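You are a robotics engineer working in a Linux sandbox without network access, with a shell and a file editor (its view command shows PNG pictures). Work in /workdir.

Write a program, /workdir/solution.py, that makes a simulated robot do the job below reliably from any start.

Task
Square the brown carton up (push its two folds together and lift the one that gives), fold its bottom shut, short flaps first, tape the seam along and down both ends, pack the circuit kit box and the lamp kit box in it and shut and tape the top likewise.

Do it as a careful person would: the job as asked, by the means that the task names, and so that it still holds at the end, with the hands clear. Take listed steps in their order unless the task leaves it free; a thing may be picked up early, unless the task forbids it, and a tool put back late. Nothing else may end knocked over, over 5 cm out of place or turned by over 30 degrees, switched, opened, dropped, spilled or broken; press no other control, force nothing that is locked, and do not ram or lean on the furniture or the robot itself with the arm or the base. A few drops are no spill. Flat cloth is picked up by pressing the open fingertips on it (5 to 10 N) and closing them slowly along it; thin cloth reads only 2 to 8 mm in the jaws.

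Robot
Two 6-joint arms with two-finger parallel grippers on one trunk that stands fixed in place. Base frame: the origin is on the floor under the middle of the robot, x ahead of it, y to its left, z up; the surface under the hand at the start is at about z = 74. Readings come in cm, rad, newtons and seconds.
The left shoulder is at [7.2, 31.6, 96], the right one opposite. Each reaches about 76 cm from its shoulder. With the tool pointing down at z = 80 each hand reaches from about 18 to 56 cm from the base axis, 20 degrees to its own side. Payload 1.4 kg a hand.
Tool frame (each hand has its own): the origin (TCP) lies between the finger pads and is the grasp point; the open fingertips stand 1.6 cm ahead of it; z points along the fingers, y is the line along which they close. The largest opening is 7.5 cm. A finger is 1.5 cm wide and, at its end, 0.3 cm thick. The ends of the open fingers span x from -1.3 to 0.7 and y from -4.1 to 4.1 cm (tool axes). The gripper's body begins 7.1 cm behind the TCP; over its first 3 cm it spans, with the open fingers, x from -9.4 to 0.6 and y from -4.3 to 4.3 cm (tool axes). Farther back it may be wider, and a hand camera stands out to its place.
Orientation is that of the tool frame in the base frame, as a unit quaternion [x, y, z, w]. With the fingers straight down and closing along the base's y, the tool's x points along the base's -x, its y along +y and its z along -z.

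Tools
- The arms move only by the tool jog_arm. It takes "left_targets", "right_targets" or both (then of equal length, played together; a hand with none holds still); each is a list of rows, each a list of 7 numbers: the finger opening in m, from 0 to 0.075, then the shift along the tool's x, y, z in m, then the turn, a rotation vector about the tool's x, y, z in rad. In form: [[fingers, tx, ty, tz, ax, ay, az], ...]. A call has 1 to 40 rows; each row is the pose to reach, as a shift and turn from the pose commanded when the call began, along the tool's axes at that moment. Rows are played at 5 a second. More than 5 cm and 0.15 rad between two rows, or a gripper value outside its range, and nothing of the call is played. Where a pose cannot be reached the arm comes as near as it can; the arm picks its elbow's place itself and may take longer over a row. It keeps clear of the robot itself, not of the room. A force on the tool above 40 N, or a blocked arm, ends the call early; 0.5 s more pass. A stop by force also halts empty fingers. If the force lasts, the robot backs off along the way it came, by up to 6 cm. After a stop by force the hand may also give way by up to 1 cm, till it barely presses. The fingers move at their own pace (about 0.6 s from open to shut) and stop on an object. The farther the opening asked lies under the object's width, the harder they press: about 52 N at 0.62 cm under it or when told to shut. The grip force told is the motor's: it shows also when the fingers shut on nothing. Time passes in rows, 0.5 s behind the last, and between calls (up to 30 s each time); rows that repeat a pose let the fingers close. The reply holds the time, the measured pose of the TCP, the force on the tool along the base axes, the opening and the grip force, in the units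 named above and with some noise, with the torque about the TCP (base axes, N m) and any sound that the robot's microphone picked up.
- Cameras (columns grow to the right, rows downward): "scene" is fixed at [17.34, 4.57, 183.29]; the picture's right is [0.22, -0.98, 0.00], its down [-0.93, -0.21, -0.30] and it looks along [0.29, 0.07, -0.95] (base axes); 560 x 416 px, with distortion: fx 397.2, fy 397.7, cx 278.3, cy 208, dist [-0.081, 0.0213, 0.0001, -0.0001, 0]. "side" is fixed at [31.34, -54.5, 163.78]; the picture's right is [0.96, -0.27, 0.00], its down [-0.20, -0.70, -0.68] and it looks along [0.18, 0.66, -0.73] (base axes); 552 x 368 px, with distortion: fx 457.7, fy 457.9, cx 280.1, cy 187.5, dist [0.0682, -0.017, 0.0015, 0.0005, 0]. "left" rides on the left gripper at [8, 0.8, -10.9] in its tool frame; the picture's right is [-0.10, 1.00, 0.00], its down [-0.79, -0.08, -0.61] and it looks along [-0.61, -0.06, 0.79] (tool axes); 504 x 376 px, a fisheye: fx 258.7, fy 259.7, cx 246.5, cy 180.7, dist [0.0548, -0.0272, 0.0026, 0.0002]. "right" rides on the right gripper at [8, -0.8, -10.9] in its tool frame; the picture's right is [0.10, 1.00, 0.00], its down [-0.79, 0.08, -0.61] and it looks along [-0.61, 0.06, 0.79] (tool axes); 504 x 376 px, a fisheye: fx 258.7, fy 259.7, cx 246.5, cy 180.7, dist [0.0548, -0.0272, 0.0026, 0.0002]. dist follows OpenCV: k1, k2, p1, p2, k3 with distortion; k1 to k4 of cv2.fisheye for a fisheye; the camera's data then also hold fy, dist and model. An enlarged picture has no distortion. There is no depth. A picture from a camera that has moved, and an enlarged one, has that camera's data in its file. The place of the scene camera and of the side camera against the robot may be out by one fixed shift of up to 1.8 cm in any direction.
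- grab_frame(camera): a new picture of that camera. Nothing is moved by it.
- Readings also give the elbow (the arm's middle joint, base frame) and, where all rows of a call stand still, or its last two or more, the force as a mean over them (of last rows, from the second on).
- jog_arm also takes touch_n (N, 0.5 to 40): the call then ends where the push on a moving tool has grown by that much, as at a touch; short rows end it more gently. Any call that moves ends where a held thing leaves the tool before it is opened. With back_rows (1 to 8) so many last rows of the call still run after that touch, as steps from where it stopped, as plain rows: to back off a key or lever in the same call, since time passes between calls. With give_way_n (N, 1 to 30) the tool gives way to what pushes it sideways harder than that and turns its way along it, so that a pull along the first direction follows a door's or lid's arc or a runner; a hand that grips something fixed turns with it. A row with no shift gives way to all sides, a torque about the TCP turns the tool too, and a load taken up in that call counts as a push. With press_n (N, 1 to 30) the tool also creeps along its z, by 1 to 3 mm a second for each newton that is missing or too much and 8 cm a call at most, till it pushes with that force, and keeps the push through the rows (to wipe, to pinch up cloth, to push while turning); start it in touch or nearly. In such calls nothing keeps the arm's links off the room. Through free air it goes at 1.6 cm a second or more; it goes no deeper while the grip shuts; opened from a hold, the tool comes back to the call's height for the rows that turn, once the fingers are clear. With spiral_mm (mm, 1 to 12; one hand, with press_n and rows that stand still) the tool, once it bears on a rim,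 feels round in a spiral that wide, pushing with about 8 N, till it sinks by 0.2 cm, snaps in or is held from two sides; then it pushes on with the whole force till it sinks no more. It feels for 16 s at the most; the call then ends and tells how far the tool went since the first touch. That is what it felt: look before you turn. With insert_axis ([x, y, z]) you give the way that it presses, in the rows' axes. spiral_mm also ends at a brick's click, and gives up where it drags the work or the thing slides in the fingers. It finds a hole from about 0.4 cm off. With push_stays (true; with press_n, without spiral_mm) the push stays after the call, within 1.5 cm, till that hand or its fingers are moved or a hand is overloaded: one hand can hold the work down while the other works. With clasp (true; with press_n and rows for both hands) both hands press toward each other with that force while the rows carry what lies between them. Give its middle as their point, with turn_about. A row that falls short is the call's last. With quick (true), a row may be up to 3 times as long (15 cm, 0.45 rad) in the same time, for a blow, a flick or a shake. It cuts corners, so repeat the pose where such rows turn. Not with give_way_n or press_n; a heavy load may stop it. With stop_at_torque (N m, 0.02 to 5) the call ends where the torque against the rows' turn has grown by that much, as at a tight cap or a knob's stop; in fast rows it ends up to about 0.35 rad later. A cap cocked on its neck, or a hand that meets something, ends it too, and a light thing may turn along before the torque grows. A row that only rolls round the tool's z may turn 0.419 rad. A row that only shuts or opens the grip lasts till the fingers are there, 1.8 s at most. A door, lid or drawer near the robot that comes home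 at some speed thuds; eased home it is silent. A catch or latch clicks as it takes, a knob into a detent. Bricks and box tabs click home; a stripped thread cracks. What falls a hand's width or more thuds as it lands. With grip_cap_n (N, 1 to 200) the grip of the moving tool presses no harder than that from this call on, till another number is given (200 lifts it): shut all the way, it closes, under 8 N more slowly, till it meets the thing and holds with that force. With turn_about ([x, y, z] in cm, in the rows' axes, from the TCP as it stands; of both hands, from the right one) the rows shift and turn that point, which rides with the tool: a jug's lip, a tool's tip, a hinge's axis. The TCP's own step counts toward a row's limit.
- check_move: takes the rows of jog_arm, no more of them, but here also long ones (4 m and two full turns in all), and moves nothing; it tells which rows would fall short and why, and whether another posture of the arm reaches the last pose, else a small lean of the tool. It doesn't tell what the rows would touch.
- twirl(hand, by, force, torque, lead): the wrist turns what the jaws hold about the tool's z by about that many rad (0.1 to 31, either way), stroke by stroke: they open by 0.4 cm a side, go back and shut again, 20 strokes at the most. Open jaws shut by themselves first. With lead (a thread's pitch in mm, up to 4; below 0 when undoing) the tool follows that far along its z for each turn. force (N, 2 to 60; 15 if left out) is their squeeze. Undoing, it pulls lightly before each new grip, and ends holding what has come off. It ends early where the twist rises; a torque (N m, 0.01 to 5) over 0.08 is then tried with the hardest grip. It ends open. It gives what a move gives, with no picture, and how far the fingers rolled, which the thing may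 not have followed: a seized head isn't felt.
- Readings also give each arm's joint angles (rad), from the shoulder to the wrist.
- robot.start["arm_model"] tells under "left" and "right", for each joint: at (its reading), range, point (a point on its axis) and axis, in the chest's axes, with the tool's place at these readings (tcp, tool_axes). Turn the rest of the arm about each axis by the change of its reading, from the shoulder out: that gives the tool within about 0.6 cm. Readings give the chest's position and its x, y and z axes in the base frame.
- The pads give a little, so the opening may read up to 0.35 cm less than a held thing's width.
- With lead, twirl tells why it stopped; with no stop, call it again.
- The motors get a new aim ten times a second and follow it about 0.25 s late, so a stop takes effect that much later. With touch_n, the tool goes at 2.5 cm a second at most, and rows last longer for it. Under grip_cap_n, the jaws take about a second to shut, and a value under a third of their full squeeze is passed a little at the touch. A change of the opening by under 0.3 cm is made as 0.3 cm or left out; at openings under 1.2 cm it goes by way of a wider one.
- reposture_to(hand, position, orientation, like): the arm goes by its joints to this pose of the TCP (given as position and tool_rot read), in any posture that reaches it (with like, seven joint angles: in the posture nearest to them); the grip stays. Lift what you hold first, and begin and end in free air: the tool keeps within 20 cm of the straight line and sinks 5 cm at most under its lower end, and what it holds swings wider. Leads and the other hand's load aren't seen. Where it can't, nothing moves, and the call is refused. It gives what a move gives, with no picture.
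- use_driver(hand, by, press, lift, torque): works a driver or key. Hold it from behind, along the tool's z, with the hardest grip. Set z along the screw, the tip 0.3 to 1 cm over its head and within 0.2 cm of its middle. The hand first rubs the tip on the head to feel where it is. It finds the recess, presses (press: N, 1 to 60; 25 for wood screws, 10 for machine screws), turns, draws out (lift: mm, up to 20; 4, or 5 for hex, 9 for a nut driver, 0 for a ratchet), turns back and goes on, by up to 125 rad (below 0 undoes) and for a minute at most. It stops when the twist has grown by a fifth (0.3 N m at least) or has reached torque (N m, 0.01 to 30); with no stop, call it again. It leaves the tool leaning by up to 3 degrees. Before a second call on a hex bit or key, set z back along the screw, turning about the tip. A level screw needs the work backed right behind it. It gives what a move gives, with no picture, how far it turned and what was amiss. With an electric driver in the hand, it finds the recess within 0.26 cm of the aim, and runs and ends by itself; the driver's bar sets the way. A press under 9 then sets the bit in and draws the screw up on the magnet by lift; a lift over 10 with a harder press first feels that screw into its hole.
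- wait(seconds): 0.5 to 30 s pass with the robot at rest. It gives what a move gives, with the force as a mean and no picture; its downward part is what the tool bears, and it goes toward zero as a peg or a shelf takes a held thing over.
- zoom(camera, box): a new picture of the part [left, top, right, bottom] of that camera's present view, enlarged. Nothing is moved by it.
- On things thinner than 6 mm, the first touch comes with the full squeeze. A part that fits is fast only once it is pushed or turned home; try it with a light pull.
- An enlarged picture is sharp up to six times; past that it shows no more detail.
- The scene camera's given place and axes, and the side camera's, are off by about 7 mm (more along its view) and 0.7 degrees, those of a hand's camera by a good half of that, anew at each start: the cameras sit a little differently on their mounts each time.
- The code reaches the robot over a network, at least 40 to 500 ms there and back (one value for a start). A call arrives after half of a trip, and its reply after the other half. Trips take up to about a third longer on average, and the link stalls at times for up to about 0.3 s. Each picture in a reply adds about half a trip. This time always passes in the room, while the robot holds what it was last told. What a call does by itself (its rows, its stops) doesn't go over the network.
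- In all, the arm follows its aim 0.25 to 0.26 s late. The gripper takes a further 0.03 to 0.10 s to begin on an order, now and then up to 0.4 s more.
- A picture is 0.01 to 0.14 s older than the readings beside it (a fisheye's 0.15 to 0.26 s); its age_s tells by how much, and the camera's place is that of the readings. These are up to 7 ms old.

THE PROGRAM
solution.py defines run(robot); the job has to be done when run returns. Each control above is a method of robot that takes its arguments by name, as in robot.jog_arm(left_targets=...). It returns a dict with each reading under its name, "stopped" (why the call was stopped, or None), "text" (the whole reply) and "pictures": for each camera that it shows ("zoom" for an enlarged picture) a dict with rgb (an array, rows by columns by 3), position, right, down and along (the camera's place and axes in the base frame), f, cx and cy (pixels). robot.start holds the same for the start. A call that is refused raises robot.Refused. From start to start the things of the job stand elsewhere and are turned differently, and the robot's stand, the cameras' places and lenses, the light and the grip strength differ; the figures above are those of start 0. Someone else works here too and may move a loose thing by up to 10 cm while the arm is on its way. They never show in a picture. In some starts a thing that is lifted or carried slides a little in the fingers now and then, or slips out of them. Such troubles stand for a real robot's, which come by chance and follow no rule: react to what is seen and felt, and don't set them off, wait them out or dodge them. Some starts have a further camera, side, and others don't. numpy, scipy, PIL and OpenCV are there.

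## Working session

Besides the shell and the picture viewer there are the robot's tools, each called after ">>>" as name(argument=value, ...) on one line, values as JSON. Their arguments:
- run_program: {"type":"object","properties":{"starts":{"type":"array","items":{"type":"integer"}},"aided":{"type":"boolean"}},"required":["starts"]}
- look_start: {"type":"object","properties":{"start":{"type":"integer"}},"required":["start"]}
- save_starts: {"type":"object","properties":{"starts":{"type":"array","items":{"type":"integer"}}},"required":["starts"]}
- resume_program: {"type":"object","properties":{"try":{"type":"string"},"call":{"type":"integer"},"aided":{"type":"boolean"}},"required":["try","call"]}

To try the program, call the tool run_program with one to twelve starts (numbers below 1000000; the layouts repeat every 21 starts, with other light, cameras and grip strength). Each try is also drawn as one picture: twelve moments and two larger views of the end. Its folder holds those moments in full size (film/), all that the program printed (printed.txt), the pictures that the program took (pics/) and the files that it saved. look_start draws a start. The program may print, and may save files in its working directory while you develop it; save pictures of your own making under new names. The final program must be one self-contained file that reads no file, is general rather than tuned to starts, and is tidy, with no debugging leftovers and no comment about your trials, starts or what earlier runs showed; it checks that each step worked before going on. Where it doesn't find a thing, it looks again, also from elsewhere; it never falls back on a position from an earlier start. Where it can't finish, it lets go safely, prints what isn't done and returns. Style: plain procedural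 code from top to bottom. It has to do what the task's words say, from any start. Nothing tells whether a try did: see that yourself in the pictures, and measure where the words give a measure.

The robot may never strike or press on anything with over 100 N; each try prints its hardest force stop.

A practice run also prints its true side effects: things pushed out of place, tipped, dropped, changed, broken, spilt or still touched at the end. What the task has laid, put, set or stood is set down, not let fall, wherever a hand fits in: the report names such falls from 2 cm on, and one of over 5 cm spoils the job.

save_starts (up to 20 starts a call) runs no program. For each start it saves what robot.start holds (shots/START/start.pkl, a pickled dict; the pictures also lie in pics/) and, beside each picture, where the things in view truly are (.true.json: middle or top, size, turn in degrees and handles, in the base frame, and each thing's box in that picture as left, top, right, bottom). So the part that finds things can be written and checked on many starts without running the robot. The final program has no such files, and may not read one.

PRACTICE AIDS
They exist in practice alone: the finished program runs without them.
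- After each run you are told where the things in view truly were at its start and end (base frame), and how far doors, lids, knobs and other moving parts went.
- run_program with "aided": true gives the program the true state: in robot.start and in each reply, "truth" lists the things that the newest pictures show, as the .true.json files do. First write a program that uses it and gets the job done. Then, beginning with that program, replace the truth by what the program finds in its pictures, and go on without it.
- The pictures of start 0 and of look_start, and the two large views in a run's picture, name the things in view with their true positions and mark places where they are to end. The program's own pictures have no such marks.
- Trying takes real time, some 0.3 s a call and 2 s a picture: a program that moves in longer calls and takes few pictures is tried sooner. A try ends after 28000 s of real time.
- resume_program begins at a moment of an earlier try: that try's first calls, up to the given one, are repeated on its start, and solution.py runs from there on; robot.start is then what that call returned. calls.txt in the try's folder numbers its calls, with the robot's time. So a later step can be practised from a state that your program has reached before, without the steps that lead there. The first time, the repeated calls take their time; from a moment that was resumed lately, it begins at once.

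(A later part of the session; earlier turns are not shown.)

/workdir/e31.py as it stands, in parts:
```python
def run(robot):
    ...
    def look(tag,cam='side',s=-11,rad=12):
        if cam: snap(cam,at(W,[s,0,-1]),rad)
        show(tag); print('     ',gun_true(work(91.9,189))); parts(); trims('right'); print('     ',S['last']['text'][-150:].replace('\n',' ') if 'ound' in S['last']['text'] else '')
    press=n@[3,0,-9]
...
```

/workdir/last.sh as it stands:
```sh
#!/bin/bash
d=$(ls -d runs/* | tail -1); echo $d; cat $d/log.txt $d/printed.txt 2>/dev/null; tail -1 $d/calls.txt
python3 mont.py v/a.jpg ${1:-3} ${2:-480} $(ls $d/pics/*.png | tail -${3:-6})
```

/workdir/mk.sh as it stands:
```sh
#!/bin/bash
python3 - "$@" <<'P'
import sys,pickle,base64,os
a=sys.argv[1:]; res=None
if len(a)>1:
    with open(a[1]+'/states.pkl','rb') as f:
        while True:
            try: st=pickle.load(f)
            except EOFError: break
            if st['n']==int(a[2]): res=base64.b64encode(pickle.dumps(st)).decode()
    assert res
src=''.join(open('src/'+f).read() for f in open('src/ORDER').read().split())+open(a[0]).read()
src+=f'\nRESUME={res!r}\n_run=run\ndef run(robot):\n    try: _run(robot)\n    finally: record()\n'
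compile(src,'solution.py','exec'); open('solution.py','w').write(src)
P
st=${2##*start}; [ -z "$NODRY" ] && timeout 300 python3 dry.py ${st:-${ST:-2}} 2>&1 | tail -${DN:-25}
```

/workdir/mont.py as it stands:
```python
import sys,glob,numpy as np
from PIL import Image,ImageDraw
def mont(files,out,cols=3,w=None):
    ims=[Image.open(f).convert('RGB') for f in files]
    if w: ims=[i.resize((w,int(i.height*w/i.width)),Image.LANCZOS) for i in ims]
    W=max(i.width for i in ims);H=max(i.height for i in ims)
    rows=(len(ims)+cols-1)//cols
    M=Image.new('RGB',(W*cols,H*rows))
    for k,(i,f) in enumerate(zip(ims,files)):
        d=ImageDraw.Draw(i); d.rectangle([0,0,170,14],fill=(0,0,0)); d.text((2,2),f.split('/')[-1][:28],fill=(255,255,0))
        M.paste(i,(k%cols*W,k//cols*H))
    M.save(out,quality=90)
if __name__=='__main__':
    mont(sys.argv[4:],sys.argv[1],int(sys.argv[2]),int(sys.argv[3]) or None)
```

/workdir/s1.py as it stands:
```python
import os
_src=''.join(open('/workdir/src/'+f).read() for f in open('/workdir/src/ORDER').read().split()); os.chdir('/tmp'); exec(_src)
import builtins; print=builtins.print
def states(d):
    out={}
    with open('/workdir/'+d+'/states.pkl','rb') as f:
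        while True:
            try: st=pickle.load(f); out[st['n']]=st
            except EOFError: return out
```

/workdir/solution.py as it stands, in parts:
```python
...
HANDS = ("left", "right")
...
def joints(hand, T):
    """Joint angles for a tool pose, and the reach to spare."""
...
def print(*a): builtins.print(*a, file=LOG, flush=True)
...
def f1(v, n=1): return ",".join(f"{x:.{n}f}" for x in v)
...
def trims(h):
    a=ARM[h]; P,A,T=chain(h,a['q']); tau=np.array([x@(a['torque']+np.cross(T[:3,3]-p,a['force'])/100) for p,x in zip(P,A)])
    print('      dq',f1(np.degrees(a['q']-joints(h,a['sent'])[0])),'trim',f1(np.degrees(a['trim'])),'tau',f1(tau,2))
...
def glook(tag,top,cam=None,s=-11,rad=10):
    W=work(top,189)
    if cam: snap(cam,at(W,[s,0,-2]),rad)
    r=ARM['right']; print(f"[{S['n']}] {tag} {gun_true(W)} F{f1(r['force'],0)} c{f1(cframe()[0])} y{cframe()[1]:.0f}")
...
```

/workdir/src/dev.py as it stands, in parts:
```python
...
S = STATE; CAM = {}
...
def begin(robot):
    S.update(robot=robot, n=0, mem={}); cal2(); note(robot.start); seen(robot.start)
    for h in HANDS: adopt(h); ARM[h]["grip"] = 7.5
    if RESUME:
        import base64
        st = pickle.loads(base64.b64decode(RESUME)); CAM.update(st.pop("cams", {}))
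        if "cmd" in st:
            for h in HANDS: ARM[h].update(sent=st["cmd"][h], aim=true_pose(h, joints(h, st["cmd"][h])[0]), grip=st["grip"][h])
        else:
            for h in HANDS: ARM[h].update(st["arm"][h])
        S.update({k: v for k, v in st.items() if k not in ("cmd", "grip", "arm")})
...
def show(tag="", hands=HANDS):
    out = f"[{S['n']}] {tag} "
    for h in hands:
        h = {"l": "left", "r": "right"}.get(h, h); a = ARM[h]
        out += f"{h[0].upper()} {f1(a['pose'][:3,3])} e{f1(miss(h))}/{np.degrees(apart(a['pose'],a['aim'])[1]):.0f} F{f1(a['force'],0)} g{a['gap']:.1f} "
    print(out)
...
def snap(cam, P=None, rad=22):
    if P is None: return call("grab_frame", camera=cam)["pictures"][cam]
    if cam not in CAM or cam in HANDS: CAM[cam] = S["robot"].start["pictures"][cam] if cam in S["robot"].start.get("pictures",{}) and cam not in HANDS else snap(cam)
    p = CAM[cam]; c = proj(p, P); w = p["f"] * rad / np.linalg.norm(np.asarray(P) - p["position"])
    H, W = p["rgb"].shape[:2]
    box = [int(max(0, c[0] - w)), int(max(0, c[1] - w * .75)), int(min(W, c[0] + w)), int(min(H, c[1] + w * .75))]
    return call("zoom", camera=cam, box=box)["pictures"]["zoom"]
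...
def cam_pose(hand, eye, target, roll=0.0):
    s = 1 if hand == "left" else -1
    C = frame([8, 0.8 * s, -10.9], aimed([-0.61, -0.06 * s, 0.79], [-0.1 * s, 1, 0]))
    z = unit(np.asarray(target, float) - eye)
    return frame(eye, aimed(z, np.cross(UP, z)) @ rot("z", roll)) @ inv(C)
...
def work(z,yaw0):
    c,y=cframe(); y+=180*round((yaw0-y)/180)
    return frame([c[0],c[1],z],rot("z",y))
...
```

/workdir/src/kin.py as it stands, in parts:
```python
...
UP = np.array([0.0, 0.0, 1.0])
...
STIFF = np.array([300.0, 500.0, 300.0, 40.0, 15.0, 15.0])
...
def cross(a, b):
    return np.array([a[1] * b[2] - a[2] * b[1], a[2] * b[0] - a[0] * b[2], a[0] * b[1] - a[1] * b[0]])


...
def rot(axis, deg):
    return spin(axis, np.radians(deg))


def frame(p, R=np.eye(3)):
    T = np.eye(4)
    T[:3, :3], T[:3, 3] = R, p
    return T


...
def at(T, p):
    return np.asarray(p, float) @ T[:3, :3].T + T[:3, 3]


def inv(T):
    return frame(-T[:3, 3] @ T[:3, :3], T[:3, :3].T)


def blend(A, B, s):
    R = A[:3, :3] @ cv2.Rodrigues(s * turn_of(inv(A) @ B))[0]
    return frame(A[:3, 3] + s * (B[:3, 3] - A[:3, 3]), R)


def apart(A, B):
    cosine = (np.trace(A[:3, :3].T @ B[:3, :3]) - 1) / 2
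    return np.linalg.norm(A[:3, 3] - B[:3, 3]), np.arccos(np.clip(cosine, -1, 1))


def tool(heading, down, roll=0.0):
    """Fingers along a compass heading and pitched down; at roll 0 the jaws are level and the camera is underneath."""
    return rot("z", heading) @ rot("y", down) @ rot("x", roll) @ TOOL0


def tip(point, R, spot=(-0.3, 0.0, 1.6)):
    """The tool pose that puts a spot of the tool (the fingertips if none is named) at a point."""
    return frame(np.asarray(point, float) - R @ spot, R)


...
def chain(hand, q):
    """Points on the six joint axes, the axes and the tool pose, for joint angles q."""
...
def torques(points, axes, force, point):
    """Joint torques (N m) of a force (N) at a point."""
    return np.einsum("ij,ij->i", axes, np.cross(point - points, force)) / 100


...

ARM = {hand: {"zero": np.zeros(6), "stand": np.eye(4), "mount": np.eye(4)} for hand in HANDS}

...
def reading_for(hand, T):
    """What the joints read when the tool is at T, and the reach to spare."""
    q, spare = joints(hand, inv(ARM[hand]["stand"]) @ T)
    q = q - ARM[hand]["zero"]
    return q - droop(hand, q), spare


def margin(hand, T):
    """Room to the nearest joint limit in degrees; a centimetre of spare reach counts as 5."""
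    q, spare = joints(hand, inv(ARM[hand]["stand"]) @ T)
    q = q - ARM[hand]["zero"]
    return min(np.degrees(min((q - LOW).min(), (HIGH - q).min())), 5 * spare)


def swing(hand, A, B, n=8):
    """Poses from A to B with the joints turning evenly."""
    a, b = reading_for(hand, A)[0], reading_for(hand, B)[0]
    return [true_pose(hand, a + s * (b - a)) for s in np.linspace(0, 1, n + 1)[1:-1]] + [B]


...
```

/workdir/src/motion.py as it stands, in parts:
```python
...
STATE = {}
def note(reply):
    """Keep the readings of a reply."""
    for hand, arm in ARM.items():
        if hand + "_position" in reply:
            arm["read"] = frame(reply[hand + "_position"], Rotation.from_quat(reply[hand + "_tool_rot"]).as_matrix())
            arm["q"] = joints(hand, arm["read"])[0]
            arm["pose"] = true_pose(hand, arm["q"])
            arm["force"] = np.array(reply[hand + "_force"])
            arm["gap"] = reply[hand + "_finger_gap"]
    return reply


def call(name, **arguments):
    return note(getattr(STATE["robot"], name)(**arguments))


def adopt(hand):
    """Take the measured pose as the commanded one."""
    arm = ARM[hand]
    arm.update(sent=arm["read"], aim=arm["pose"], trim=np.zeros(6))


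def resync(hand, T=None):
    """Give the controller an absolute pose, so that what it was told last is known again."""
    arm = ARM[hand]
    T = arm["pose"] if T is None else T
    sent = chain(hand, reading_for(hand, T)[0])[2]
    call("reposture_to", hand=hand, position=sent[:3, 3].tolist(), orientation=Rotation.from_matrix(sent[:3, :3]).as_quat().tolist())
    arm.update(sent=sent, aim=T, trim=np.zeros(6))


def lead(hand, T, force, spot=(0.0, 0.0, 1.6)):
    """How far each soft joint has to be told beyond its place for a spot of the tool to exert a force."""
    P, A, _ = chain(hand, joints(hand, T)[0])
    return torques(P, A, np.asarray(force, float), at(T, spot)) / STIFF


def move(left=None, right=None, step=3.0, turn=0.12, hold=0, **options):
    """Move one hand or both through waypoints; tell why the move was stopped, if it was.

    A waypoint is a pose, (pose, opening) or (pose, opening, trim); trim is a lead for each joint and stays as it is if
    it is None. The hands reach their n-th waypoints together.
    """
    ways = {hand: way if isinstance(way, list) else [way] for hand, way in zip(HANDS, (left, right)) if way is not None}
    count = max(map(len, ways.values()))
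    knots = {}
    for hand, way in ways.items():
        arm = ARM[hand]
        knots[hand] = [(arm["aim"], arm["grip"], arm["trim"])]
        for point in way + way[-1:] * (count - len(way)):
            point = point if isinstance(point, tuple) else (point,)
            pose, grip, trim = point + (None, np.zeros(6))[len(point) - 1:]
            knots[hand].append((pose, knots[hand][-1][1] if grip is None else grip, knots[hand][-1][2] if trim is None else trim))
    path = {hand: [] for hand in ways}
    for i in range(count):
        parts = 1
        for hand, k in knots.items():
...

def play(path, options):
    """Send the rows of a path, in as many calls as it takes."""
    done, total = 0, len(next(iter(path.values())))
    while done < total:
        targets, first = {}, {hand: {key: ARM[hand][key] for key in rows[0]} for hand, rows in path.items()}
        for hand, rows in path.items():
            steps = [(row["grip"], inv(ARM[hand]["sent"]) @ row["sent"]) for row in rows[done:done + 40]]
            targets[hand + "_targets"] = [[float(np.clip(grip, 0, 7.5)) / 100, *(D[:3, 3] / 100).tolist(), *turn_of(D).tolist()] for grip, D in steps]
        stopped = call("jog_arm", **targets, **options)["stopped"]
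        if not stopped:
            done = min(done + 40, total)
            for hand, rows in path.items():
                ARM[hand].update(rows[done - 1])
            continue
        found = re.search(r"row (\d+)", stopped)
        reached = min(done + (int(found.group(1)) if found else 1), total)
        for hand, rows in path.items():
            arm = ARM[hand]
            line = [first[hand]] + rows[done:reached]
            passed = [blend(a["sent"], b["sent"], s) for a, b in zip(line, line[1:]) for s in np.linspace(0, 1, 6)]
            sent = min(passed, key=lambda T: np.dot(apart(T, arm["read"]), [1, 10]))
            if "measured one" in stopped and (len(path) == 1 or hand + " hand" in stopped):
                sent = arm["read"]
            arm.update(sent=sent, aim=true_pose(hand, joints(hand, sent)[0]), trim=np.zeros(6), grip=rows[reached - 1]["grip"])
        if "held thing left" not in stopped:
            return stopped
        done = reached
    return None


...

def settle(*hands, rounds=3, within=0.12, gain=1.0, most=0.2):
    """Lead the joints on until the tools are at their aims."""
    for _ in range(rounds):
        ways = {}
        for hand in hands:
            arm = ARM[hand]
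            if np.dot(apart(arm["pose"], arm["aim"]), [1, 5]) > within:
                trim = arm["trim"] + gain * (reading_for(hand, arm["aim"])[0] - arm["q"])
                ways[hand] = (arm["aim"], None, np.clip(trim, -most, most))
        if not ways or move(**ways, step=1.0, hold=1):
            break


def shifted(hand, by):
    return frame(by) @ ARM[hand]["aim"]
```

View /workdir/v/a.jpg

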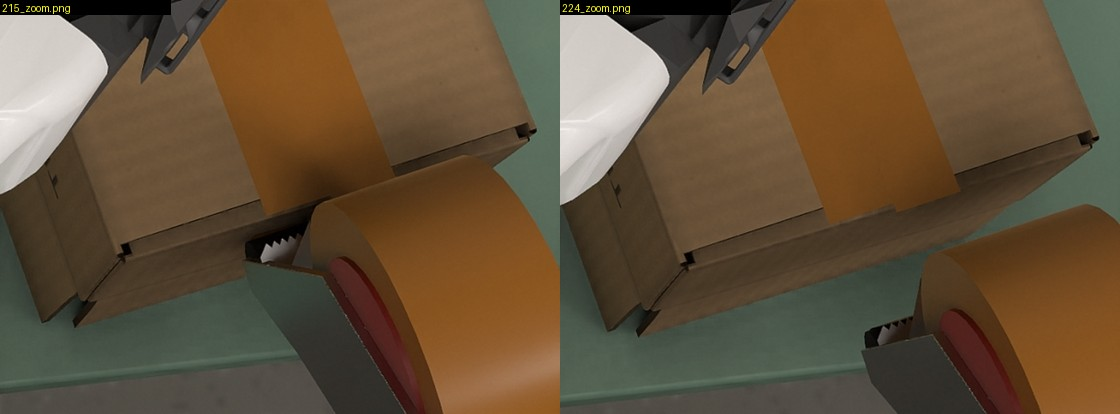

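```bash
cd /workdir
cat > /tmp/a.py <<'E'
exec(open('/workdir/s1.py').read())
import glob
for d in ('runs/036_start2','runs/043_start2','runs/047_start2'):
  st=states(d); ns=sorted(st)
  for h in HANDS:
    rows=[]
    for a,b in zip(ns,ns[1:]):
        A,B=st[a].get('arm',{}).get(h),st[b].get('arm',{}).get(h)
        if not A: continue
        qa,qb=joints(h,A['sent'])[0],joints(h,B['sent'])[0]
        if np.abs(qa-qb).max()>.1: print(d[5:8],b,h[0],'move',f1(np.degrees(qb-qa),0),' lag',f1(np.degrees(B['q']-qb)))
E
python3 /tmp/a.py | head -60; grep -n "def run" -A25 runs/036_start2/solution.py | head -40 | cut -c1-200
```

```text
043 118 l move -9,-34,7,24,22,85  lag 1.0,-0.3,0.4,-1.5,-1.8,-1.4
043 121 l move -3,2,-7,8,3,1  lag 0.9,-0.8,0.6,-1.5,-1.6,-1.3
043 123 l move -2,2,-7,10,3,1  lag 1.0,-0.9,0.6,-0.7,-0.3,-0.9
043 126 l move -2,3,-7,9,3,1  lag 1.0,-1.2,1.1,-0.8,0.7,-0.4
043 128 l move -2,4,-7,8,2,1  lag 1.1,-1.4,0.6,-0.7,0.3,-0.3
043 131 l move -1,4,-6,7,2,1  lag 1.0,-1.2,0.4,-2.2,-0.4,-0.1
043 134 l move -1,5,-7,8,2,1  lag 0.9,-1.4,0.4,-4.1,-0.7,0.1
043 137 l move -18,11,-33,33,54,-61  lag 0.7,-1.6,1.5,-0.7,-1.8,1.1
043 140 l move 2,-1,15,-14,-8,4  lag 0.5,-1.9,0.6,-3.2,2.1,-0.0
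043 137 r move -38,9,-14,16,56,-18  lag 0.1,0.2,-0.3,-0.3,-1.4,0.0
043 143 r move 15,18,7,-34,-52,-15  lag 0.2,0.3,-0.7,2.0,-0.5,0.4
043 144 r move -0,6,2,-8,0,-0  lag 0.1,0.6,-1.1,0.9,-0.5,0.1
043 149 r move 0,-13,-8,20,-0,0  lag 0.3,1.3,-0.2,2.3,-1.3,-0.2
043 150 r move 15,22,-64,53,44,106  lag 0.4,1.0,-0.8,1.7,-2.8,0.2
047 138 l move 5,-2,7,-14,0,10  lag 0.8,-1.2,1.1,0.9,-1.7,-0.4
047 142 l move 1,1,13,-9,-7,-0  lag 0.4,-1.9,0.4,-4.4,2.7,-0.1
047 156 l move -2,-36,30,3,7,-2  lag 1.1,-0.8,0.5,-1.7,-1.7,0.6
047 157 l move 39,-2,-10,10,-69,70  lag 1.2,-0.3,0.5,-1.2,0.6,-1.7
047 160 l move -20,47,-47,4,21,-22  lag 0.7,-0.8,0.6,-0.1,-1.6,0.5
047 143 r move 15,18,7,-34,-52,-15  lag 0.2,0.6,-1.2,2.1,-0.4,0.3
047 144 r move -0,6,2,-8,0,-0  lag 0.2,0.2,-0.6,0.5,-0.4,0.2
047 149 r move 0,-13,-8,20,-0,0  lag 0.2,1.3,-0.2,2.5,-1.6,-0.4
047 150 r move 14,18,-54,46,45,104  lag 0.1,0.2,0.7,0.5,-2.8,0.1
047 152 r move -0,0,-8,6,1,-0  lag 0.3,0.9,0.1,-1.8,-4.5,-0.7
047 153 r move -0,-14,19,-6,-1,-1  lag 0.4,0.6,0.4,-0.6,-2.3,-0.3
047 158 r move -2,-31,42,-20,2,-1  lag 0.7,0.2,-0.1,-4.8,1.1,-1.7
047 159 r move -4,-26,20,6,2,-5  lag 1.0,0.2,-0.0,-5.4,0.6,-1.5
047 163 r move -8,-14,11,8,9,-19  lag 0.7,0.2,0.5,0.3,-5.2,2.4
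047 164 r move 1,0,7,-11,-1,1  lag 0.6,0.9,0.3,1.8,-3.9,1.0
047 166 r move 5,15,-8,1,-5,9  lag 0.4,0.4,0.9,1.1,-2.1,0.6
047 168 r move 2,11,-11,7,-3,3  lag 0.6,0.7,0.5,2.8,-1.1,0.9
047 170 r move 2,11,-11,8,-2,3  lag 0.6,0.1,0.6,3.0,-0.2,1.9
047 172 r move 1,11,-12,9,-1,2  lag 0.5,-0.1,0.5,4.6,1.4,1.9
337:def run(robot):
338-    begin(robot); rng=np.random.default_rng(1); data=[]
339-    obst=[thing(n) for n in ('circuit kit box','lamp kit box','red tape gun')]+[(frame([88,10,88]),np.array([20,40,16]))]
340-    home=dict(S['cmd'])
341-    for h in HANDS:
342-        s=1 if h=='left' else -1; n=0
343-        other='right' if h=='left' else 'left'
344-        while n<22:
345-            T=frame([rng.uniform(30,55),s*rng.uniform(-12,35),rng.uniform(86,108)],tool(rng.uniform(-70,70),rng.uniform(15,95),rng.uniform(-80,80)))
346-            eye=at(T,[8,0,-10.9]); look=T[:3,:3]@[-.61,0,.79]
347-            if unit(np.array([66,12,79])-eye)@look<np.cos(np.radians(28)) or margin(h,T)<10: continue
348-            way=swing(h,S['cmd'][h],T)
349-            if min(clear(h,P,7.5,obst) for P in way[1:])<4 or min((handgap(P,home[other],7.5,7.5) if h=='left' else handgap(home[other],P,7.5,7.5)) for P in way)<6: continue
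350-            before=qread(h)
351-            r=move(**{h:way},step=4.5,turn=.14,hold=3); n+=1
352-            p=call('grab_frame',camera=h)['pictures'][h]
353-            data.append(dict(hand=h,q=qread(h,r),before=before,cmd=T,pose=S['pose'][h],pic=p,force=r[h+'_force']))
354-        move(**{h:swing(h,S['cmd'][h],home[h])},step=4.5,turn=.14,hold=1)
355-    data.append(dict(hand='scene',pic=snap('scene')))
356-    pickle.dump((data,S['truth'],robot.start['arm_model']),open('calib.pkl','wb'))
357-
358-RESUME=None
359-_run=run
360:def run(robot):
361-    try: _run(robot)
362-    finally: record()
```

```bash
cd /workdir; cp -r src old/src2; python3 - <<'E'
s=open('src/motion.py').read()
a=s.index('def adopt'); b=s.index('def play')
s=s[:a]+'''def adopt(hand):
    """Take the measured pose as the commanded one."""
    arm = ARM[hand]
    arm.update(sent=arm["read"], aim=arm["pose"], trim=np.zeros(6), lead=np.zeros(6))


def resync(hand, T=None):
    """Give the controller an absolute pose, so that what it was told last is known again."""
    arm = ARM[hand]
    T = arm["pose"] if T is None else T
    carried = lead(hand, T, np.zeros(3))
    sent = chain(hand, reading_for(hand, T)[0] + carried)[2]
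    call("reposture_to", hand=hand, position=sent[:3, 3].tolist(), orientation=Rotation.from_matrix(sent[:3, :3]).as_quat().tolist())
    arm.update(sent=sent, aim=T, trim=np.zeros(6), lead=carried)


def lead(hand, T, force, spot=(0.0, 0.0, 1.6)):
    """How far each soft joint has to be told beyond its place to bear its load and to exert a force with a spot of the tool."""
    P, A, _ = chain(hand, joints(hand, T)[0])
    weight, centre = ARM[hand]["load"]
    return (torques(P, A, np.asarray(force, float), at(T, spot)) + torques(P, A, weight * UP, at(T, centre))) / STIFF


def move(left=None, right=None, step=3.0, turn=0.12, hold=0, fresh=False, **options):
    """Move one hand or both through waypoints; tell why the move was stopped, if it was.

    A waypoint is a pose, (pose, opening), (pose, opening, force) or (pose, opening, force, spot of the tool that exerts
    it); an opening of None stays as it is. The hands reach their n-th waypoints together. What settle has learnt is
    kept unless fresh is set.
    """
    ways = {hand: way if isinstance(way, list) else [way] for hand, way in zip(HANDS, (left, right)) if way is not None}
    count = max(map(len, ways.values()))
    knots = {}
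    for hand, way in ways.items():
        arm = ARM[hand]
        knots[hand] = [{key: arm[key] for key in ("aim", "grip", "lead", "trim")}]
        for i, point in enumerate(way + way[-1:] * (count - len(way))):
            point = point if isinstance(point, tuple) else (point,)
            pose, grip, *push = point + (None, np.zeros(3))[len(point) - 1:]
            knots[hand].append({"aim": pose, "grip": knots[hand][-1]["grip"] if grip is None else grip, "lead": lead(hand, pose, *push),
                                "trim": arm["trim"] * (1 - fresh * (i + 1) / count)})
    return follow(knots, step, turn, hold, options)


def follow(knots, step, turn, hold, options):
    """Cut the ways between knots into rows and play them."""
    path = {hand: [] for hand in knots}
    for i in range(len(next(iter(knots.values()))) - 1):
        parts = 1
        for a, b in (k[i:i + 2] for k in knots.values()):
            far, angle = apart(a["aim"], b["aim"])
            more = np.abs(a["lead"] + a["trim"] - b["lead"] - b["trim"]) @ [50, 50, 40, 25, 18, 5]
            parts = max(parts, int(np.ceil((far + more / 2) / step)), int(np.ceil((angle + more / 25) / turn)))
        for hand, k in knots.items():
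            for s in np.arange(1, parts + 1) / parts:
                row = {key: k[i][key] + s * (k[i + 1][key] - k[i][key]) for key in ("grip", "lead", "trim")}
                row["aim"] = blend(k[i]["aim"], k[i + 1]["aim"], s)
                row["sent"] = chain(hand, reading_for(hand, row["aim"])[0] + row["lead"] + row["trim"])[2]
                path[hand].append(row)
    for rows in path.values():
        rows += rows[-1:] * hold
    return play(path, options)


'''+s[b:]
s=s.replace('''trim=np.zeros(6), grip=rows[reached - 1]["grip"])''','''trim=np.zeros(6), lead=np.zeros(6), grip=rows[reached - 1]["grip"])''')
a=s.index('def settle'); b=s.index('def shifted')
s=s[:a]+'''def settle(*hands, rounds=3, within=0.12, most=0.2):
    """Trim the joints until the tools are at their aims."""
    for _ in range(rounds):
        knots = {}
        for hand in hands:
            arm = ARM[hand]
            if np.dot(apart(arm["pose"], arm["aim"]), [1, 5]) > within:
                now = {key: arm[key] for key in ("aim", "grip", "lead", "trim")}
                knots[hand] = [now, {**now, "trim": np.clip(arm["trim"] + reading_for(hand, arm["aim"])[0] - arm["q"], -most, most)}]
        if not knots or follow(knots, 1.0, 0.12, 1, {}):
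            break


'''+s[b:]
s=s.replace('''def call(name, **arguments):
    return note(getattr(STATE["robot"], name)(**arguments))''','''def call(name, **arguments):
    return note(getattr(STATE["robot"], name)(**arguments))''')
s=s.replace('''    """Keep the readings of a reply."""
''','''    """Keep the readings of a reply."""
    STATE["heard"] = STATE.get("heard", "") + str(reply.get("heard") or "")
''')
open('src/motion.py','w').write(s)
s=open('src/kin.py').read()
s=s.replace('''"mount": np.eye(4)} for''','''"mount": np.eye(4), "load": (0.0, np.zeros(3))} for''')
open('src/kin.py','w').write(s)
E
cat old/e7.py old/e11.py old/e13.py | cut -c1-260; cat e27.py | cut -c1-260; sed -n '/^def fold_long/,/^def take_gun/p' runs/037_start2/solution.py | cut -c1-260;  sed -n '/^def run/,/^RESUME/p' runs/037_start2/solution.py | cut -c1-260 | grep -v RESUME
```

```text
def run(robot):
    begin(robot); S['n']=46
    c=-104; RL=tool(c+35,48,-60); RR=tool(c+180-25,48,70)
    S['cmd']={'left':frame(S['pose']['left'][:3,3]-[2.0,5.9,-2.7],RL),'right':frame(S['pose']['right'][:3,3]-[-.5,-5.8,-3.6],RR)}
    u=heading(-97,0)
    snap('scene'); call('wait',seconds=2); parts()
    R0=S['cmd']['right'].copy(); L0=S['cmd']['left'].copy()
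    for a,rel in ((20,0.1),(35,.4),(50,.55),(70,.6),(90,.6),(110,.6)):
        r=np.radians(a); r0=np.radians(10)
        d=-u*15*(np.cos(r0)-np.cos(r))+UP*15*(np.sin(r)-np.sin(r0))
        move(right=frame(d+rel*np.array([-.5,-5.8,-3.6]))@R0,left=frame(rel*np.array([2,5.9,-2.7]))@L0,step=.7,hold=2); show(f'a{a}'); parts()
        if a in(35,70,110): snap('scene',[47,0,80],28); snap('side',[47,0,80],28)
    move(right=shift('right',u*14+UP*2),step=1,hold=2); show('rel'); parts()
    call('wait',seconds=5); parts()
    snap('scene',[47,0,80],28); snap('side',[47,0,80],28)
def run(robot):
    begin(robot); snap('scene'); C=carton(); u=C[:3,0]; parts()
    move(left=shift('left',[0,5,14])); parts()
    R0=S['cmd']['right'].copy(); a0=np.radians(106)
    def P(a): a=np.radians(a); return frame(15*(np.cos(a)-np.cos(a0))*u+(15*(np.sin(a)-np.sin(a0))-.3)*UP)@R0
    for a in (120,135,150,160):
        move(right=P(a),step=1,hold=2); show(f'a{a}','r'); parts()
    snap('scene',[47,5,80],28)
    for a in (150,135,120,105):
        move(right=frame(UP*(160-a)*.04)@P(a),step=1,hold=2); show(f'a{a}','r'); parts()
    move(right=shift('right',[0,0,6])); parts(); call('wait',seconds=10); parts()
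    snap('scene',[47,5,80],28)
def run(robot):
    begin(robot); snap('scene'); S['truth']['brown carton'].update(centre=[44.2,-.6,74.2],yaw=-101); C=carton()@frame([0,0,7.65]); u,v=C[:3,0],C[:3,1]; parts()
    move(left=frame([35,32,103],tool(-20,60)),right=frame([*S['cmd']['right'][:2,3],100],S['cmd']['right'][:3,:3]))
    G=frame([0,-9,7.65],tool(120,0,-90))
    P=C@frame([0,-9,7.65],rot([1,0,0],-20)@tool(120,0,-90)); back=frame(-v*6+UP*.8)@P
    move(right=[frame([32,-12,102],tool(15,35,-60)),frame(UP*6)@back,back],grip={'right':4},hold=2); show('before','r')
    move(right=P,step=1.5,hold=1); move(right=frame(UP*2)@P,grip={'right':1.5},step=.7,hold=1); parts()
    move(right=frame(UP*6)@P,grip={'right':0},step=1,hold=2); show('pinch','r'); parts()
    D=frame([40,-3,74+12.55],rot(UP,-90)@rot([1,0,0],-90)); C=S['cmd']['right']@inv(G)
    way=[frame(UP*(4*np.sin(np.pi*s)**.5+1.5*s))@blend(C,D,s)@G for s in np.linspace(0.05,1,12)]
    report('turn','right',way)
    move(right=way[:6],hold=1); parts(); move(right=way[6:],hold=2); show('turned','r'); parts(); snap('side',[42,0,86],28)
    move(right=D@G,step=.5,hold=2); show('down','r'); parts()
    move(grip={'right':3},hold=2); move(right=shift('right',[-2,-3,7])); snap('scene',[42,0,90],26); parts()
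    C=carton(); c=np.array(S['truth']['brown carton back wall']['centre'])/2+C[:3,3]/2; u=C[:3,0]
    if c[2]<85: c=D[:3,3]; u=D[:3,0]
    c[2]=86.55; print(c,u)
    def P(h,a,r=6):
        n=-u if h=='right' else u; a=np.radians(a)
        return tip(c-n*11+UP*5.05+r*(UP*np.cos(a)+n*np.sin(a))+.5*(UP*np.sin(a)-n*np.cos(a)),aim(n*.5-UP*.866,x=-UP))
    for h in HANDS: report('fold',h,[P(h,a) for a in (-20,45,90,135)])
    move(**{h:[frame(UP*6)@P(h,-20),P(h,-20)] for h in HANDS},grip={h:0 for h in HANDS})
    for top in (45,90,110,135):
        move(**{h:[P(h,a) for a in np.linspace(0,top,12)] for h in HANDS},hold=2); show(f'to {top}'); parts()
        if top==90: snap('side',c+UP*5,24)
        move(**{h:[P(h,a) for a in np.linspace(top,-5,10)] for h in HANDS},hold=2); parts()
    call('wait',seconds=10); parts()
    snap('scene',c+UP*5,24); snap('side',c+UP*5,24)
def run(robot):
    begin(robot); W=frame([43,-9,91.8],rot("z",189))
    def A(W,s,h,b,g,x0): return (W@tip([s,7.45-x0,h],rot("x",b)@tool(180,60),np.array([.6,g/2+.15,1.6])),g)
    move(right=A(W,6,0,54,0,.3),turn=.04,hold=2); settle('right'); show('more','r'); parts()
    move(right=[A(W,6,h,b,g,x) for h,b,g,x in ((0,40,0,.3),(.2,28,0,.3),(.3,26,3,1.2),(5,26,3.5,3.5),(9,26,3.5,5.5))],step=1.5,turn=.08,hold=1); show('out','r'); parts()
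    W=work(91.8,189); print(W[:3,3])
    def K(s,y,h): return tip(at(W,[s,y,h]),tool(-75,10,-90))
    def P(a,r=5.5,s=3):
        a=np.radians(a); return (tip(at(W,[s,7.6-r*np.sin(a)+.6*np.cos(a),.2+r*np.cos(a)+.6*np.sin(a)]),tool(60,45)),0)
    move(left=[K(3,-14,0),K(3,-10,-2.5)],right=[(frame(UP*5)@P(0)[0],0),P(0)]); move(left=K(3,-7.6,-2.5),right=P(15),step=1,hold=1); show('start'); parts()
    for a in (25,35,45,55,70,90):
        move(right=P(a),step=.7,hold=1); show(f'a{a}'); parts()
    settle('right',rounds=2); show('down'); parts(); snap('scene',W[:3,3],22)
def fold_long(W,W2):
    def A(W,s,h,b,g,x0): return (W@tip([s,7.45-x0,h],rot("x",b)@tool(180,60),np.array([.6,g/2+.15,1.6])),g)
    def B(s,y,h,p=55): return W@tip([s,y,h],tool(8,p),np.array([.6,0,1.6]))
    move(left=[B(-9,-2,6),B(-6,-2,4)],right=[A(W,13,5,30,7.5,1.3),A(W,7,4,30,7.5,1.3)],hold=1)
    move(left=B(-6,-2,-.3),right=A(W,6,-.8,30,7.5,1.3),step=1,hold=2); show('down'); parts()
    move(right=[A(W,6,h,b,g,x) for h,b,g,x in ((-.8,38,5.5,.8),(-.8,46,3.5,.5),(-.5,48,2.0,.4),(-.2,48,1.3,.4),(0,48,0,.3))],turn=.04,hold=3); show('b'); parts()
    G=inv(W)@ARM['right']['aim']
    move(left=[B(-9,-2,4),B(-16,-2,8),frame([42,22,W[2,3]+8],tool(-60,35))])
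    move(right=[blend(W,W2,s)@G for s in np.linspace(0,1,6)],hold=2); settle('right'); show('yawed','r'); snap('scene',W2[:3,3],26); parts()
    W=W2
    def K(s,y,h): return tip(at(W,[s,y,h]),tool(-75,10,-90))
    move(left=[K(5,-14,0),K(5,-9,-2.5)]); move(left=K(5,-7.2,-2.5),step=1,hold=1)
    def O(a,r,b,g,dz=0,s=6):
        a=np.radians(a)
        return (W@tip([s,7.6-r*np.sin(a)+.2*np.cos(a),.2+r*np.cos(a)+.2*np.sin(a)+dz],rot("x",b)@tool(180,60),np.array([.6,-g/2,1.6])),g)
    move(right=[O(50,.5,48,1.2),O(52,1.5,48,2.2),O(56,4.3,48,2.4)],step=.7,hold=1); show('up'); parts()
    move(right=[O(66,4.3,30,3.8),O(76,4.3,10,5)],step=1,turn=.06,hold=1); show('unrolled'); parts()
    move(right=[O(90,4.5,0,5),O(90,4.5,-8,5,-.8)],step=.5,turn=.06,hold=2); show('A down','r'); parts()
    R0=ARM['right']['aim']
    def K(s,y,h): return tip(at(W,[s,y,h]),tool(58,22,60))
    move(right=[frame(W[:3,:3]@[0,2,4])@R0,frame(W[:3,:3]@[0,5,8])@R0,(K(5,13,4),0),K(3.5,10,-3.5),K(3.5,7.3,-3.5)],left=[shifted('left',W[:3,:3]@[0,-4,2]),frame([38,14,W[2,3]+8],tool(-40,35,-30))],hold=1); show('block'); parts()
    move(left=[H(W,-10.5,11,15,7.5),H(W,-10.5,5,15,7.5)],hold=1)
    move(left=[H(W,-6,5,15,7.5),H(W,-4,4.3,15,7.5),H(W,-3,3.4,12,7.5)],step=1,hold=2); show('B45'); parts()
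    move(left=[H(W,-3.4,2,0,7.5)],step=.7,hold=2); settle('left',rounds=1); show('both'); parts()
    move(left=[H(W,-3.4,.5,0,7.5)+(None,)],step=.7,hold=2)
    for i in range(3): settle('left',rounds=1); show('down'); parts()
    move(right=[K(5,12,-2),K(4,18,6)],hold=1); show('alone'); parts(); snap('scene',W[:3,3],22); snap('side',W[:3,3],22)
def H(W,y,h,b,g,s=3.5): return (W@tip([s,y,h],rot("x",b)@tool(160,50),np.array([.6,g/2,1.6])),g)
Q=gun_grasp(55)
def take_gun():
def run(robot):
    begin(robot); snap('scene'); S['truth']['brown carton'].update(centre=[33.4,-.6,86.6],yaw=-93); S['truth']['brown carton back wall'].update(centre=[48.7,-1.9,86.6])
    W2=frame([43,-9,91.8],rot("z",189))
    fold_long(work(91.8,270),W2)

def run(robot):
    try: _run(robot)
    finally: record()
```

```bash
cd /workdir; cat > /tmp/a.py <<'E'
exec(open('/workdir/s1.py').read())
for h in HANDS:
  X=[];Y=[]
  for d in ('042','043','044','047','048','050'):
    st=states(f'runs/{d}_start2'); ns=sorted(st); prev=None
    for n in ns:
        a=st[n]['arm'][h]
        if 'torque' not in a or (d=='044' and n>161): continue
        P,A,T=chain(h,a['q']); tau=np.array([x@(a['torque']+np.cross(T[:3,3]-p,a['force'])/100) for p,x in zip(P,A)])
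        X.append(a['q']-joints(h,a['sent'])[0]); Y.append(tau)
  X=np.array(X);Y=np.array(Y)
  for j in range(6):
    k=np.polyfit(X[:,j],Y[:,j],1); r=Y[:,j]-np.polyval(k,X[:,j]); print(h,j+1,'k',k.round(2),'res',r.std().round(2),'sd tau',Y[:,j].std().round(2),'sd dq',np.degrees(X[:,j].std()).round(2),'inv',round(1/np.polyfit(Y[:,j],X[:,j],1)[0]))
E
python3 /tmp/a.py
```

```text
left 1 k [57.11 -0.4 ] res 0.59 sd tau 0.63 sd dq 0.23 inv 432
left 2 k [171.06   0.92] res 1.89 sd tau 2.67 sd dq 0.63 inv 342
left 3 k [73.81 -2.64] res 1.99 sd tau 2.04 sd dq 0.35 inv 1476
left 4 k [13.13  0.44] res 0.61 sd tau 0.74 sd dq 1.86 inv 40
left 5 k [12.5   0.27] res 0.17 sd tau 0.39 sd dq 1.61 inv 15
left 6 k [3.9  0.01] res 0.07 sd tau 0.08 sd dq 0.5 inv 23
right 1 k [45.27 -0.28] res 1.13 sd tau 1.16 sd dq 0.35 inv 806
right 2 k [98.45 -1.1 ] res 1.71 sd tau 1.95 sd dq 0.54 inv 431
right 3 k [41.34  0.09] res 1.83 sd tau 1.9 sd dq 0.72 inv 548
right 4 k [14.12  0.26] res 0.66 sd tau 1.03 sd dq 3.22 inv 24
right 5 k [11.8  0.1] res 0.32 sd tau 0.6 sd dq 2.47 inv 16
right 6 k [5.04 0.01] res 0.22 sd tau 0.26 sd dq 1.55 inv 18
```

```bash
cd /workdir; sed -i 's/STIFF = np.array(.*/STIFF = np.array([250.0, 350.0, 350.0, 17.0, 15.0, 15.0])/' src/kin.py
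python3 - <<'E'
s=open('src/dev.py').read()
s=s.replace('''            for h in HANDS: ARM[h].update(st["arm"][h])''','''            for h in HANDS:
                ARM[h].update(st["arm"][h])
                if "lead" not in st["arm"][h]: ARM[h].update(lead=ARM[h]["trim"], trim=np.zeros(6))''')
open('src/dev.py','w').write(s)
s=open('src/steps.py').read()
keep=lambda n: s[s.index('def '+n):].split('\ndef ')[0].split('\nQ=')[0]+'\n'
open('src/dev.py','a').write(''.join(keep(n) for n in ('trims','gun_true','gtrue','glook')))
E
cat > src/steps.py <<'E'


# ---------------------------------------------------------------- taping

GRASP = frame([-19.5, 3.6, 0], tool(0, 55))
ROLLER = inv(GRASP)[:3, 3]
GUN_LOAD = (4.4, at(inv(GRASP), [-11.5, 4.5, 0]))


def gun_at(W, s, h, lean, side=0.0):
    """The gun with its roller at a place by the seam and its handle leaning toward the robot."""
    return W @ frame([s, side, h], rot("y", lean) @ [[0, -1, 0], [0, 0, 1], [-1, 0, 0]])


def rolling(W, s, h, lean, along=0.0, up=0.0):
    return gun_at(W, s, h, lean) @ GRASP, None, W[:3, :3] @ [along, 0, up], ROLLER


def across(W, h, opening, press=0.0):
    return W @ tip([3.5, 0, h], tool(165, 35), (0.6, 0, 1.6)), opening, -press * UP


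def take_gun(G):
    P = G @ GRASP
    move(right=[(frame(12 * UP) @ P, 5), frame(4 * UP) @ P], fresh=True)
    move(right=P, step=1, hold=2)
    settle("right")
    move(right=(P, 0), hold=4)
    ARM["right"]["load"] = GUN_LOAD
    move(right=frame(10 * UP) @ P, step=1.5, hold=1, fresh=True)


def return_gun(G):
    P = G @ GRASP
    move(right=swing("right", ARM["right"]["aim"], frame(14 * UP) @ P) + [frame(2.5 * UP) @ P], hold=1, fresh=True)
    settle("right", rounds=2)
    move(right=frame(-0.2 * UP) @ P, step=0.5, hold=1)
    ARM["right"]["load"] = (0.0, np.zeros(3))
    move(right=frame(-0.2 * UP) @ P, hold=1)
    move(right=(frame(-0.2 * UP) @ P, 5), hold=4)
    move(right=[frame(3 * UP) @ P, frame(14 * UP) @ P], step=2, fresh=True)


def tape(W):
    top=W[2,3]
    V = W @ frame([-0.7, 0.9, 0.9])
    R = W[:3, :3]
    move(right=swing("right", ARM["right"]["aim"], gun_at(V, -14, 2.5, 40, 8) @ GRASP) + [rolling(V, -14.2, 0, 33), rolling(V, -14.2, -3.6, 26)], hold=1)
    move(right=rolling(V, -13.2, -3.8, 25), step=0.5, hold=1)
    settle("right", rounds=3, within=0.3); glook('ready',top)
    move(right=rolling(V, -12.0, -3.8, 24, 5), step=0.4, hold=2); glook('wall',top)
    move(right=rolling(V, -12.0, 0, 26, 5, 2), step=0.4, hold=1); glook('up',top)
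    move(right=[rolling(V, -11.6, 1.6, 28, 2, 2), rolling(V, -8, 1.6, 28, 2)], step=0.4); glook('over',top)
    move(right=rolling(V, -7.8, 1.2, 28, 2, -7), step=0.4, hold=1); glook('press',top); trims('right'); trims('left')
    move(left=[shifted("left", R @ [3, -2, 2.5]), shifted("left", R @ [6, -14, 6])], fresh=True)
    move(left=swing("left", ARM["left"]["aim"], tip(at(W, [2, -20, 10]), tool(-60, 45)), 3))
    V = W @ frame([-0.3, 0.9, 0.7])
    for s, lean in ((0, 40), (8.5, 46)):
        move(right=rolling(V, s, 1.2, lean, 2, -7), step=0.6, hold=1); glook('top',top)
    T = tip(at(W, [-3, 0, 0]), tool(-50, 55))
    move(left=[(frame(5 * UP) @ T, 3), frame(1.2 * UP) @ T])
    settle("left", rounds=2)
    move(left=(T, 3, -12 * UP), step=0.6, hold=1); glook('held',top); parts(); trims('left')
    move(right=[rolling(V, 10.5, 1.2, 50, 2, -5), rolling(V, 13, 1.0, 54, 2), rolling(V, 12.8, -0.3, 56)], step=0.4, hold=1); glook('corner',top)
    move(right=rolling(V, 12, -0.8, 56, -8), step=0.4, hold=1); glook('wall',top)
    move(right=rolling(V, 12, -6.8, 56, -8, -2), step=0.4, hold=1); glook('down',top)
    STATE["heard"] = ""
    for lean in (46, 40, 34):
        move(right=rolling(V, 12.1, -6.8, lean, -9, -1), step=0.4, turn=0.04, hold=1); glook('tilt',top)
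        if "snap" in STATE["heard"]:
            break
    move(right=[rolling(V, 14, -6, 48), rolling(V, 14, 0, 52), gun_at(V, 11, 5, 52, 6) @ GRASP], step=1, fresh=True)
    move(left=[shifted("left", 4 * UP), shifted("left", R @ [0, -14, 8])], fresh=True)
E
cat > e36.py <<'E'
def run(robot):
    begin(robot); G=S['mem']['gun']; ARM['right']['load']=GUN_LOAD
    W=work(91.9,189)
    move(left=across(W,.4,4.8,14),right=ARM['right']['aim'],hold=1); show('held'); parts(); trims('left')
    tape(W); parts()
    return_gun(G); print(S['truth']['red tape gun'])
    W=work(91.9,189); snap('scene',W[:3,3],18)
    for eye in ([26,-4,2],[-22,-12,4]):
        best=max((margin('left',cam_pose('left',at(W,eye),at(W,[np.sign(eye[0])*11,0,-4]),r)),r) for r in range(0,360,15)); print(best)
E
./mk.sh e36.py runs/047_start2 149
```

```text
Traceback (most recent call last):
  File "/workdir/dry.py", line 24, in <module>
    g['run'](r); builtins.print('dry ok, calls to',g['S']['n'])
    ~~~~~~~~^^^
  File "<string>", line 523, in run
  File "<string>", line 514, in run
  File "<string>", line 486, in tape
  File "<string>", line 436, in glook
  File "<string>", line 425, in gun_true
NameError: name 'Q' is not defined
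```

```bash
cd /workdir; sed -i 's/inv(Q)/inv(GRASP)/' src/dev.py; ./mk.sh e36.py runs/047_start2 149
```

```text
!! [169] right margin -16.4 clear 8.6 [-27. -23. 121. 105.  67.   8.]
!! [171] right margin -11.5 clear 4.2 [-26. -20. 120. 100.  64.   6.]
dry ok, calls to 178
```

>>> resume_program(try="runs/047_start2", call=149, aided=true)

```text
start 2: the program ran to its end; ended at 368 s after 32 calls; force stops 0; side effects: none; picture: runs/051_start2/film.png
truly, at the start (base frame, cm): brown carton middle [48.0, 4.7, 74.2], turned -104.0 degrees; circuit kit box middle [49.1, 32.3, 77.2], turned 18.0 degrees; brown carton inside top [43.6, 5.8, 81.8], turned -104.0 degrees; lamp kit box middle [45.8, 46.6, 77.2], turned -130.0 degrees; red tape gun middle [54.0, -29.7, 76.9], turned 16.0 degrees; brown carton right bottom flap middle [35.2, -11.1, 74.4], turned to -0.0 degrees (shut 90.0, open 0.0); brown carton right wall middle [43.4, -13.2, 74.4], turned to 2.0 degrees (shut 90.0, open 0.0); brown carton back bottom flap middle [35.7, -7.6, 75.1], turned to 0.0 degrees (shut 90.0, open 0.0); brown carton back wall middle [44.3, -9.8, 75.1], turned to 178.0 degrees (shut 90.0, open 0.0); brown carton back top flap middle [52.9, -12.0, 75.1], turned to 0.0 degrees (shut 90.0, open 0.0); scrap tray middle [56.5, -63.0, 75.5], turned -90.0 degrees
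truly, at the end (base frame, cm): brown carton middle [40.4, -1.9, 86.6], turned -169.0 degrees; circuit kit box middle [49.1, 32.3, 77.2], turned 18.0 degrees; brown carton inside top [41.9, -9.5, 91.1], turned -169.0 degrees; lamp kit box middle [45.8, 46.6, 77.2], turned -130.0 degrees; brown carton front bottom flap middle [41.1, -5.7, 91.7], turned to 90.3 degrees (shut 90.0, open 0.0); brown carton back wall middle [43.0, -17.1, 86.6], turned to 91.5 degrees (shut 90.0, open 0.0); red tape gun middle [54.0, -29.7, 76.9], turned 18.0 degrees; brown carton left bottom flap middle [48.9, -8.0, 91.3], turned to 90.0 degrees (shut 90.0, open 0.0); brown carton back top flap middle [43.0, -17.0, 77.8], turned to 0.9 degrees (shut 90.0, open 0.0); brown carton back bottom flap middle [42.3, -13.3, 91.7], turned to 90.1 degrees (shut 90.0, open 0.0); brown carton right bottom flap middle [34.5, -11.0, 91.3], turned to 90.0 degrees (shut 90.0, open 0.0); brown carton left wall middle [52.7, -7.3, 86.6], turned to 88.5 degrees (shut 90.0, open 0.0); brown carton front top flap middle [40.4, -1.9, 77.8], turned to 0.1 degrees (shut 90.0, open 0.0); brown carton right wall middle [30.7, -11.7, 86.6], turned to 88.5 degrees (shut 90.0, open 0.0); brown carton left top flap middle [52.7, -7.3, 78.2], turned to 0.0 degrees (shut 90.0, open 0.0); brown carton right top flap middle [30.7, -11.7, 78.2], turned to 0.0 degrees (shut 90.0, open 0.0)
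truly, parts that move: brown carton right bottom flap turns from 90 (shut) to 0 (open) degrees: -0 at the start, -0 to 90 on the way, 90 at the end; brown carton right wall turns from 90 (shut) to 0 (open) degrees: 2 at the start, 2 to 88.6 on the way, 88.5 at the end; brown carton back bottom flap turns from 90 (shut) to 0 (open) degrees: 0 at the start, 0 to 90.3 on the way, 90.1 at the end; brown carton back wall turns from 90 (shut) to 0 (open) degrees: 178 at the start, 91.4 to 178 on the way, 91.5 at the end; brown carton back top flap turns from 90 (shut) to 0 (open) degrees: 0 at the start, -0.2 to 5.7 on the way, 0.9 at the end; brown carton front bottom flap turns from 90 (shut) to 0 (open) degrees: 45.6 at the start, 45.6 to 90.3 on the way, 90.3 at the end; brown carton left bottom flap turns from 90 (shut) to 0 (open) degrees: 88.3 at the start, 88.3 to 90 on the way, 90 at the end; brown carton right top flap turns from 90 (shut) to 0 (open) degrees: 0 at the start, 0 to 0 on the way, 0 at the end
```

```bash
cd /workdir; ./last.sh 1 560 1 2>&1 | grep -v '^ *File\|^    [a-zW~]\|^ *$'
```

```text
runs/051_start2
[150] held L 38.9,-9.6,93.2 e-0.3,0.1,-0.5/2 F1,-4,8 g4.8 R 49.0,-33.2,86.4 e-0.3,0.0,-0.5/2 F2,-1,-6 g2.2 
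     c 43.5,-9.2,86.6 y-170 t90 wall 88 88 bottom(lrfb) 90 90 90 89 top(lrfb) 0 0 1 1
      dq 0.5,-1.8,0.5,-5.9,1.9,-0.5 trim 0.0,0.0,0.0,0.0,0.0,0.0 tau -0.65,-4.19,-3.92,-1.70,0.30,-0.25
[153] ready roller true -13.3,0.3,-4.2 l26 read -14.1,1.1,-3.0 l25 F12,0,-1 c43.5,-9.2,86.6 y-170
[154] wall roller true -13.1,0.6,-4.1 l25 read -13.4,1.0,-3.0 l24 F14,1,-2 c42.6,-9.4,86.6 y-169
[155] up roller true -12.6,0.8,-0.8 l24 read -13.2,0.9,0.4 l23 F3,-0,-7 c41.7,-9.6,86.6 y-169
[156] over roller true -8.7,-0.1,1.1 l27 read -9.3,0.5,2.2 l26 F8,0,2 c41.7,-9.6,86.6 y-169
[157] heard rip
[157] press roller true -8.5,-0.1,1.1 l28 read -9.1,0.5,2.0 l26 F0,-0,3 c41.7,-9.6,86.6 y-169
      dq 0.5,0.3,-0.4,-2.0,1.3,-0.4 trim -0.3,-1.1,0.9,0.2,0.4,-0.1 tau -0.22,-1.38,-1.13,-0.35,0.36,-0.11
      dq 0.5,-1.7,0.2,-4.7,2.2,0.0 trim 0.0,0.0,0.0,0.0,0.0,0.0 tau -0.31,-4.37,-3.49,-1.22,0.56,-0.05
[160] heard rip, rip, rip
[160] top roller true -1.6,-0.3,1.1 l42 read -1.9,0.5,1.8 l40 F3,-0,5 c41.7,-9.6,86.6 y-169
[161] heard rip, rip
[161] top roller true 6.4,-0.2,1.1 l48 read 6.3,0.5,1.7 l47 F2,1,4 c41.7,-9.6,86.6 y-169
[165] held roller true 6.5,-0.8,1.1 l48 read 6.4,-0.2,1.6 l46 F1,-0,4 c41.8,-10.2,86.6 y-169
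     c 41.8,-10.2,86.6 y-169 t90 wall 89 89 bottom(lrfb) 90 90 90 90 top(lrfb) 0 0 -4 5
      dq 0.5,-2.2,0.2,-4.8,-2.0,0.4 trim -0.8,0.9,-0.5,-0.4,1.8,-0.4 tau -0.25,-9.88,-6.36,-1.64,-0.26,-0.01
[166] heard rip, rip
[166] corner roller true 10.3,-1.6,1.0 l61 read 10.2,-0.7,1.3 l59 F1,-1,2 c41.9,-10.2,86.6 y-169
[167] wall roller true 7.6,-0.1,1.1 l64 read 7.5,1.0,1.4 l63 F-1,-2,-2 c41.9,-10.2,86.6 y-169
[168] heard rip, rip
[168] down roller true 4.9,-1.5,1.1 l78 read 5.2,-0.0,0.4 l75 F0,-3,6 c41.9,-10.2,86.6 y-169
[169] tilt roller true 3.7,-1.7,1.1 l69 read 3.8,-0.2,0.7 l67 F-2,0,-0 c41.9,-10.2,86.6 y-169
[170] heard rip
[170] tilt roller true 2.8,-2.0,1.1 l65 read 2.9,-0.5,0.7 l62 F-2,-1,3 c41.9,-10.2,86.6 y-169
[171] tilt roller true 2.0,-2.4,1.0 l60 read 2.1,-0.9,0.7 l57 F-4,-4,4 c41.9,-10.2,86.6 y-169
!! [171] right margin -16.4 clear 8.6 [-27. -23. 121. 105.  67.   8.]
     c 41.8,-9.8,86.6 y-169 t90 wall 88 88 bottom(lrfb) 90 90 90 90 top(lrfb) 0 0 -1 2
!! [173] right margin -11.5 clear 4.2 [-26. -20. 120. 100.  64.   6.]
[174] heard snap
{'name': 'red tape gun', 'centre': [54.0, -29.7, 76.9], 'size': [30.7, 12.5, 5.8], 'yaw': 18.0, 'tilt': 0, 'foot_top_z': [74.0, 79.8], 'handles': [[45.6, -34.2, 76.9]]}
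(np.float64(49.57976501209519), 345)
(np.float64(8.12493930392381), 45)
181 368.1 s zoom
```

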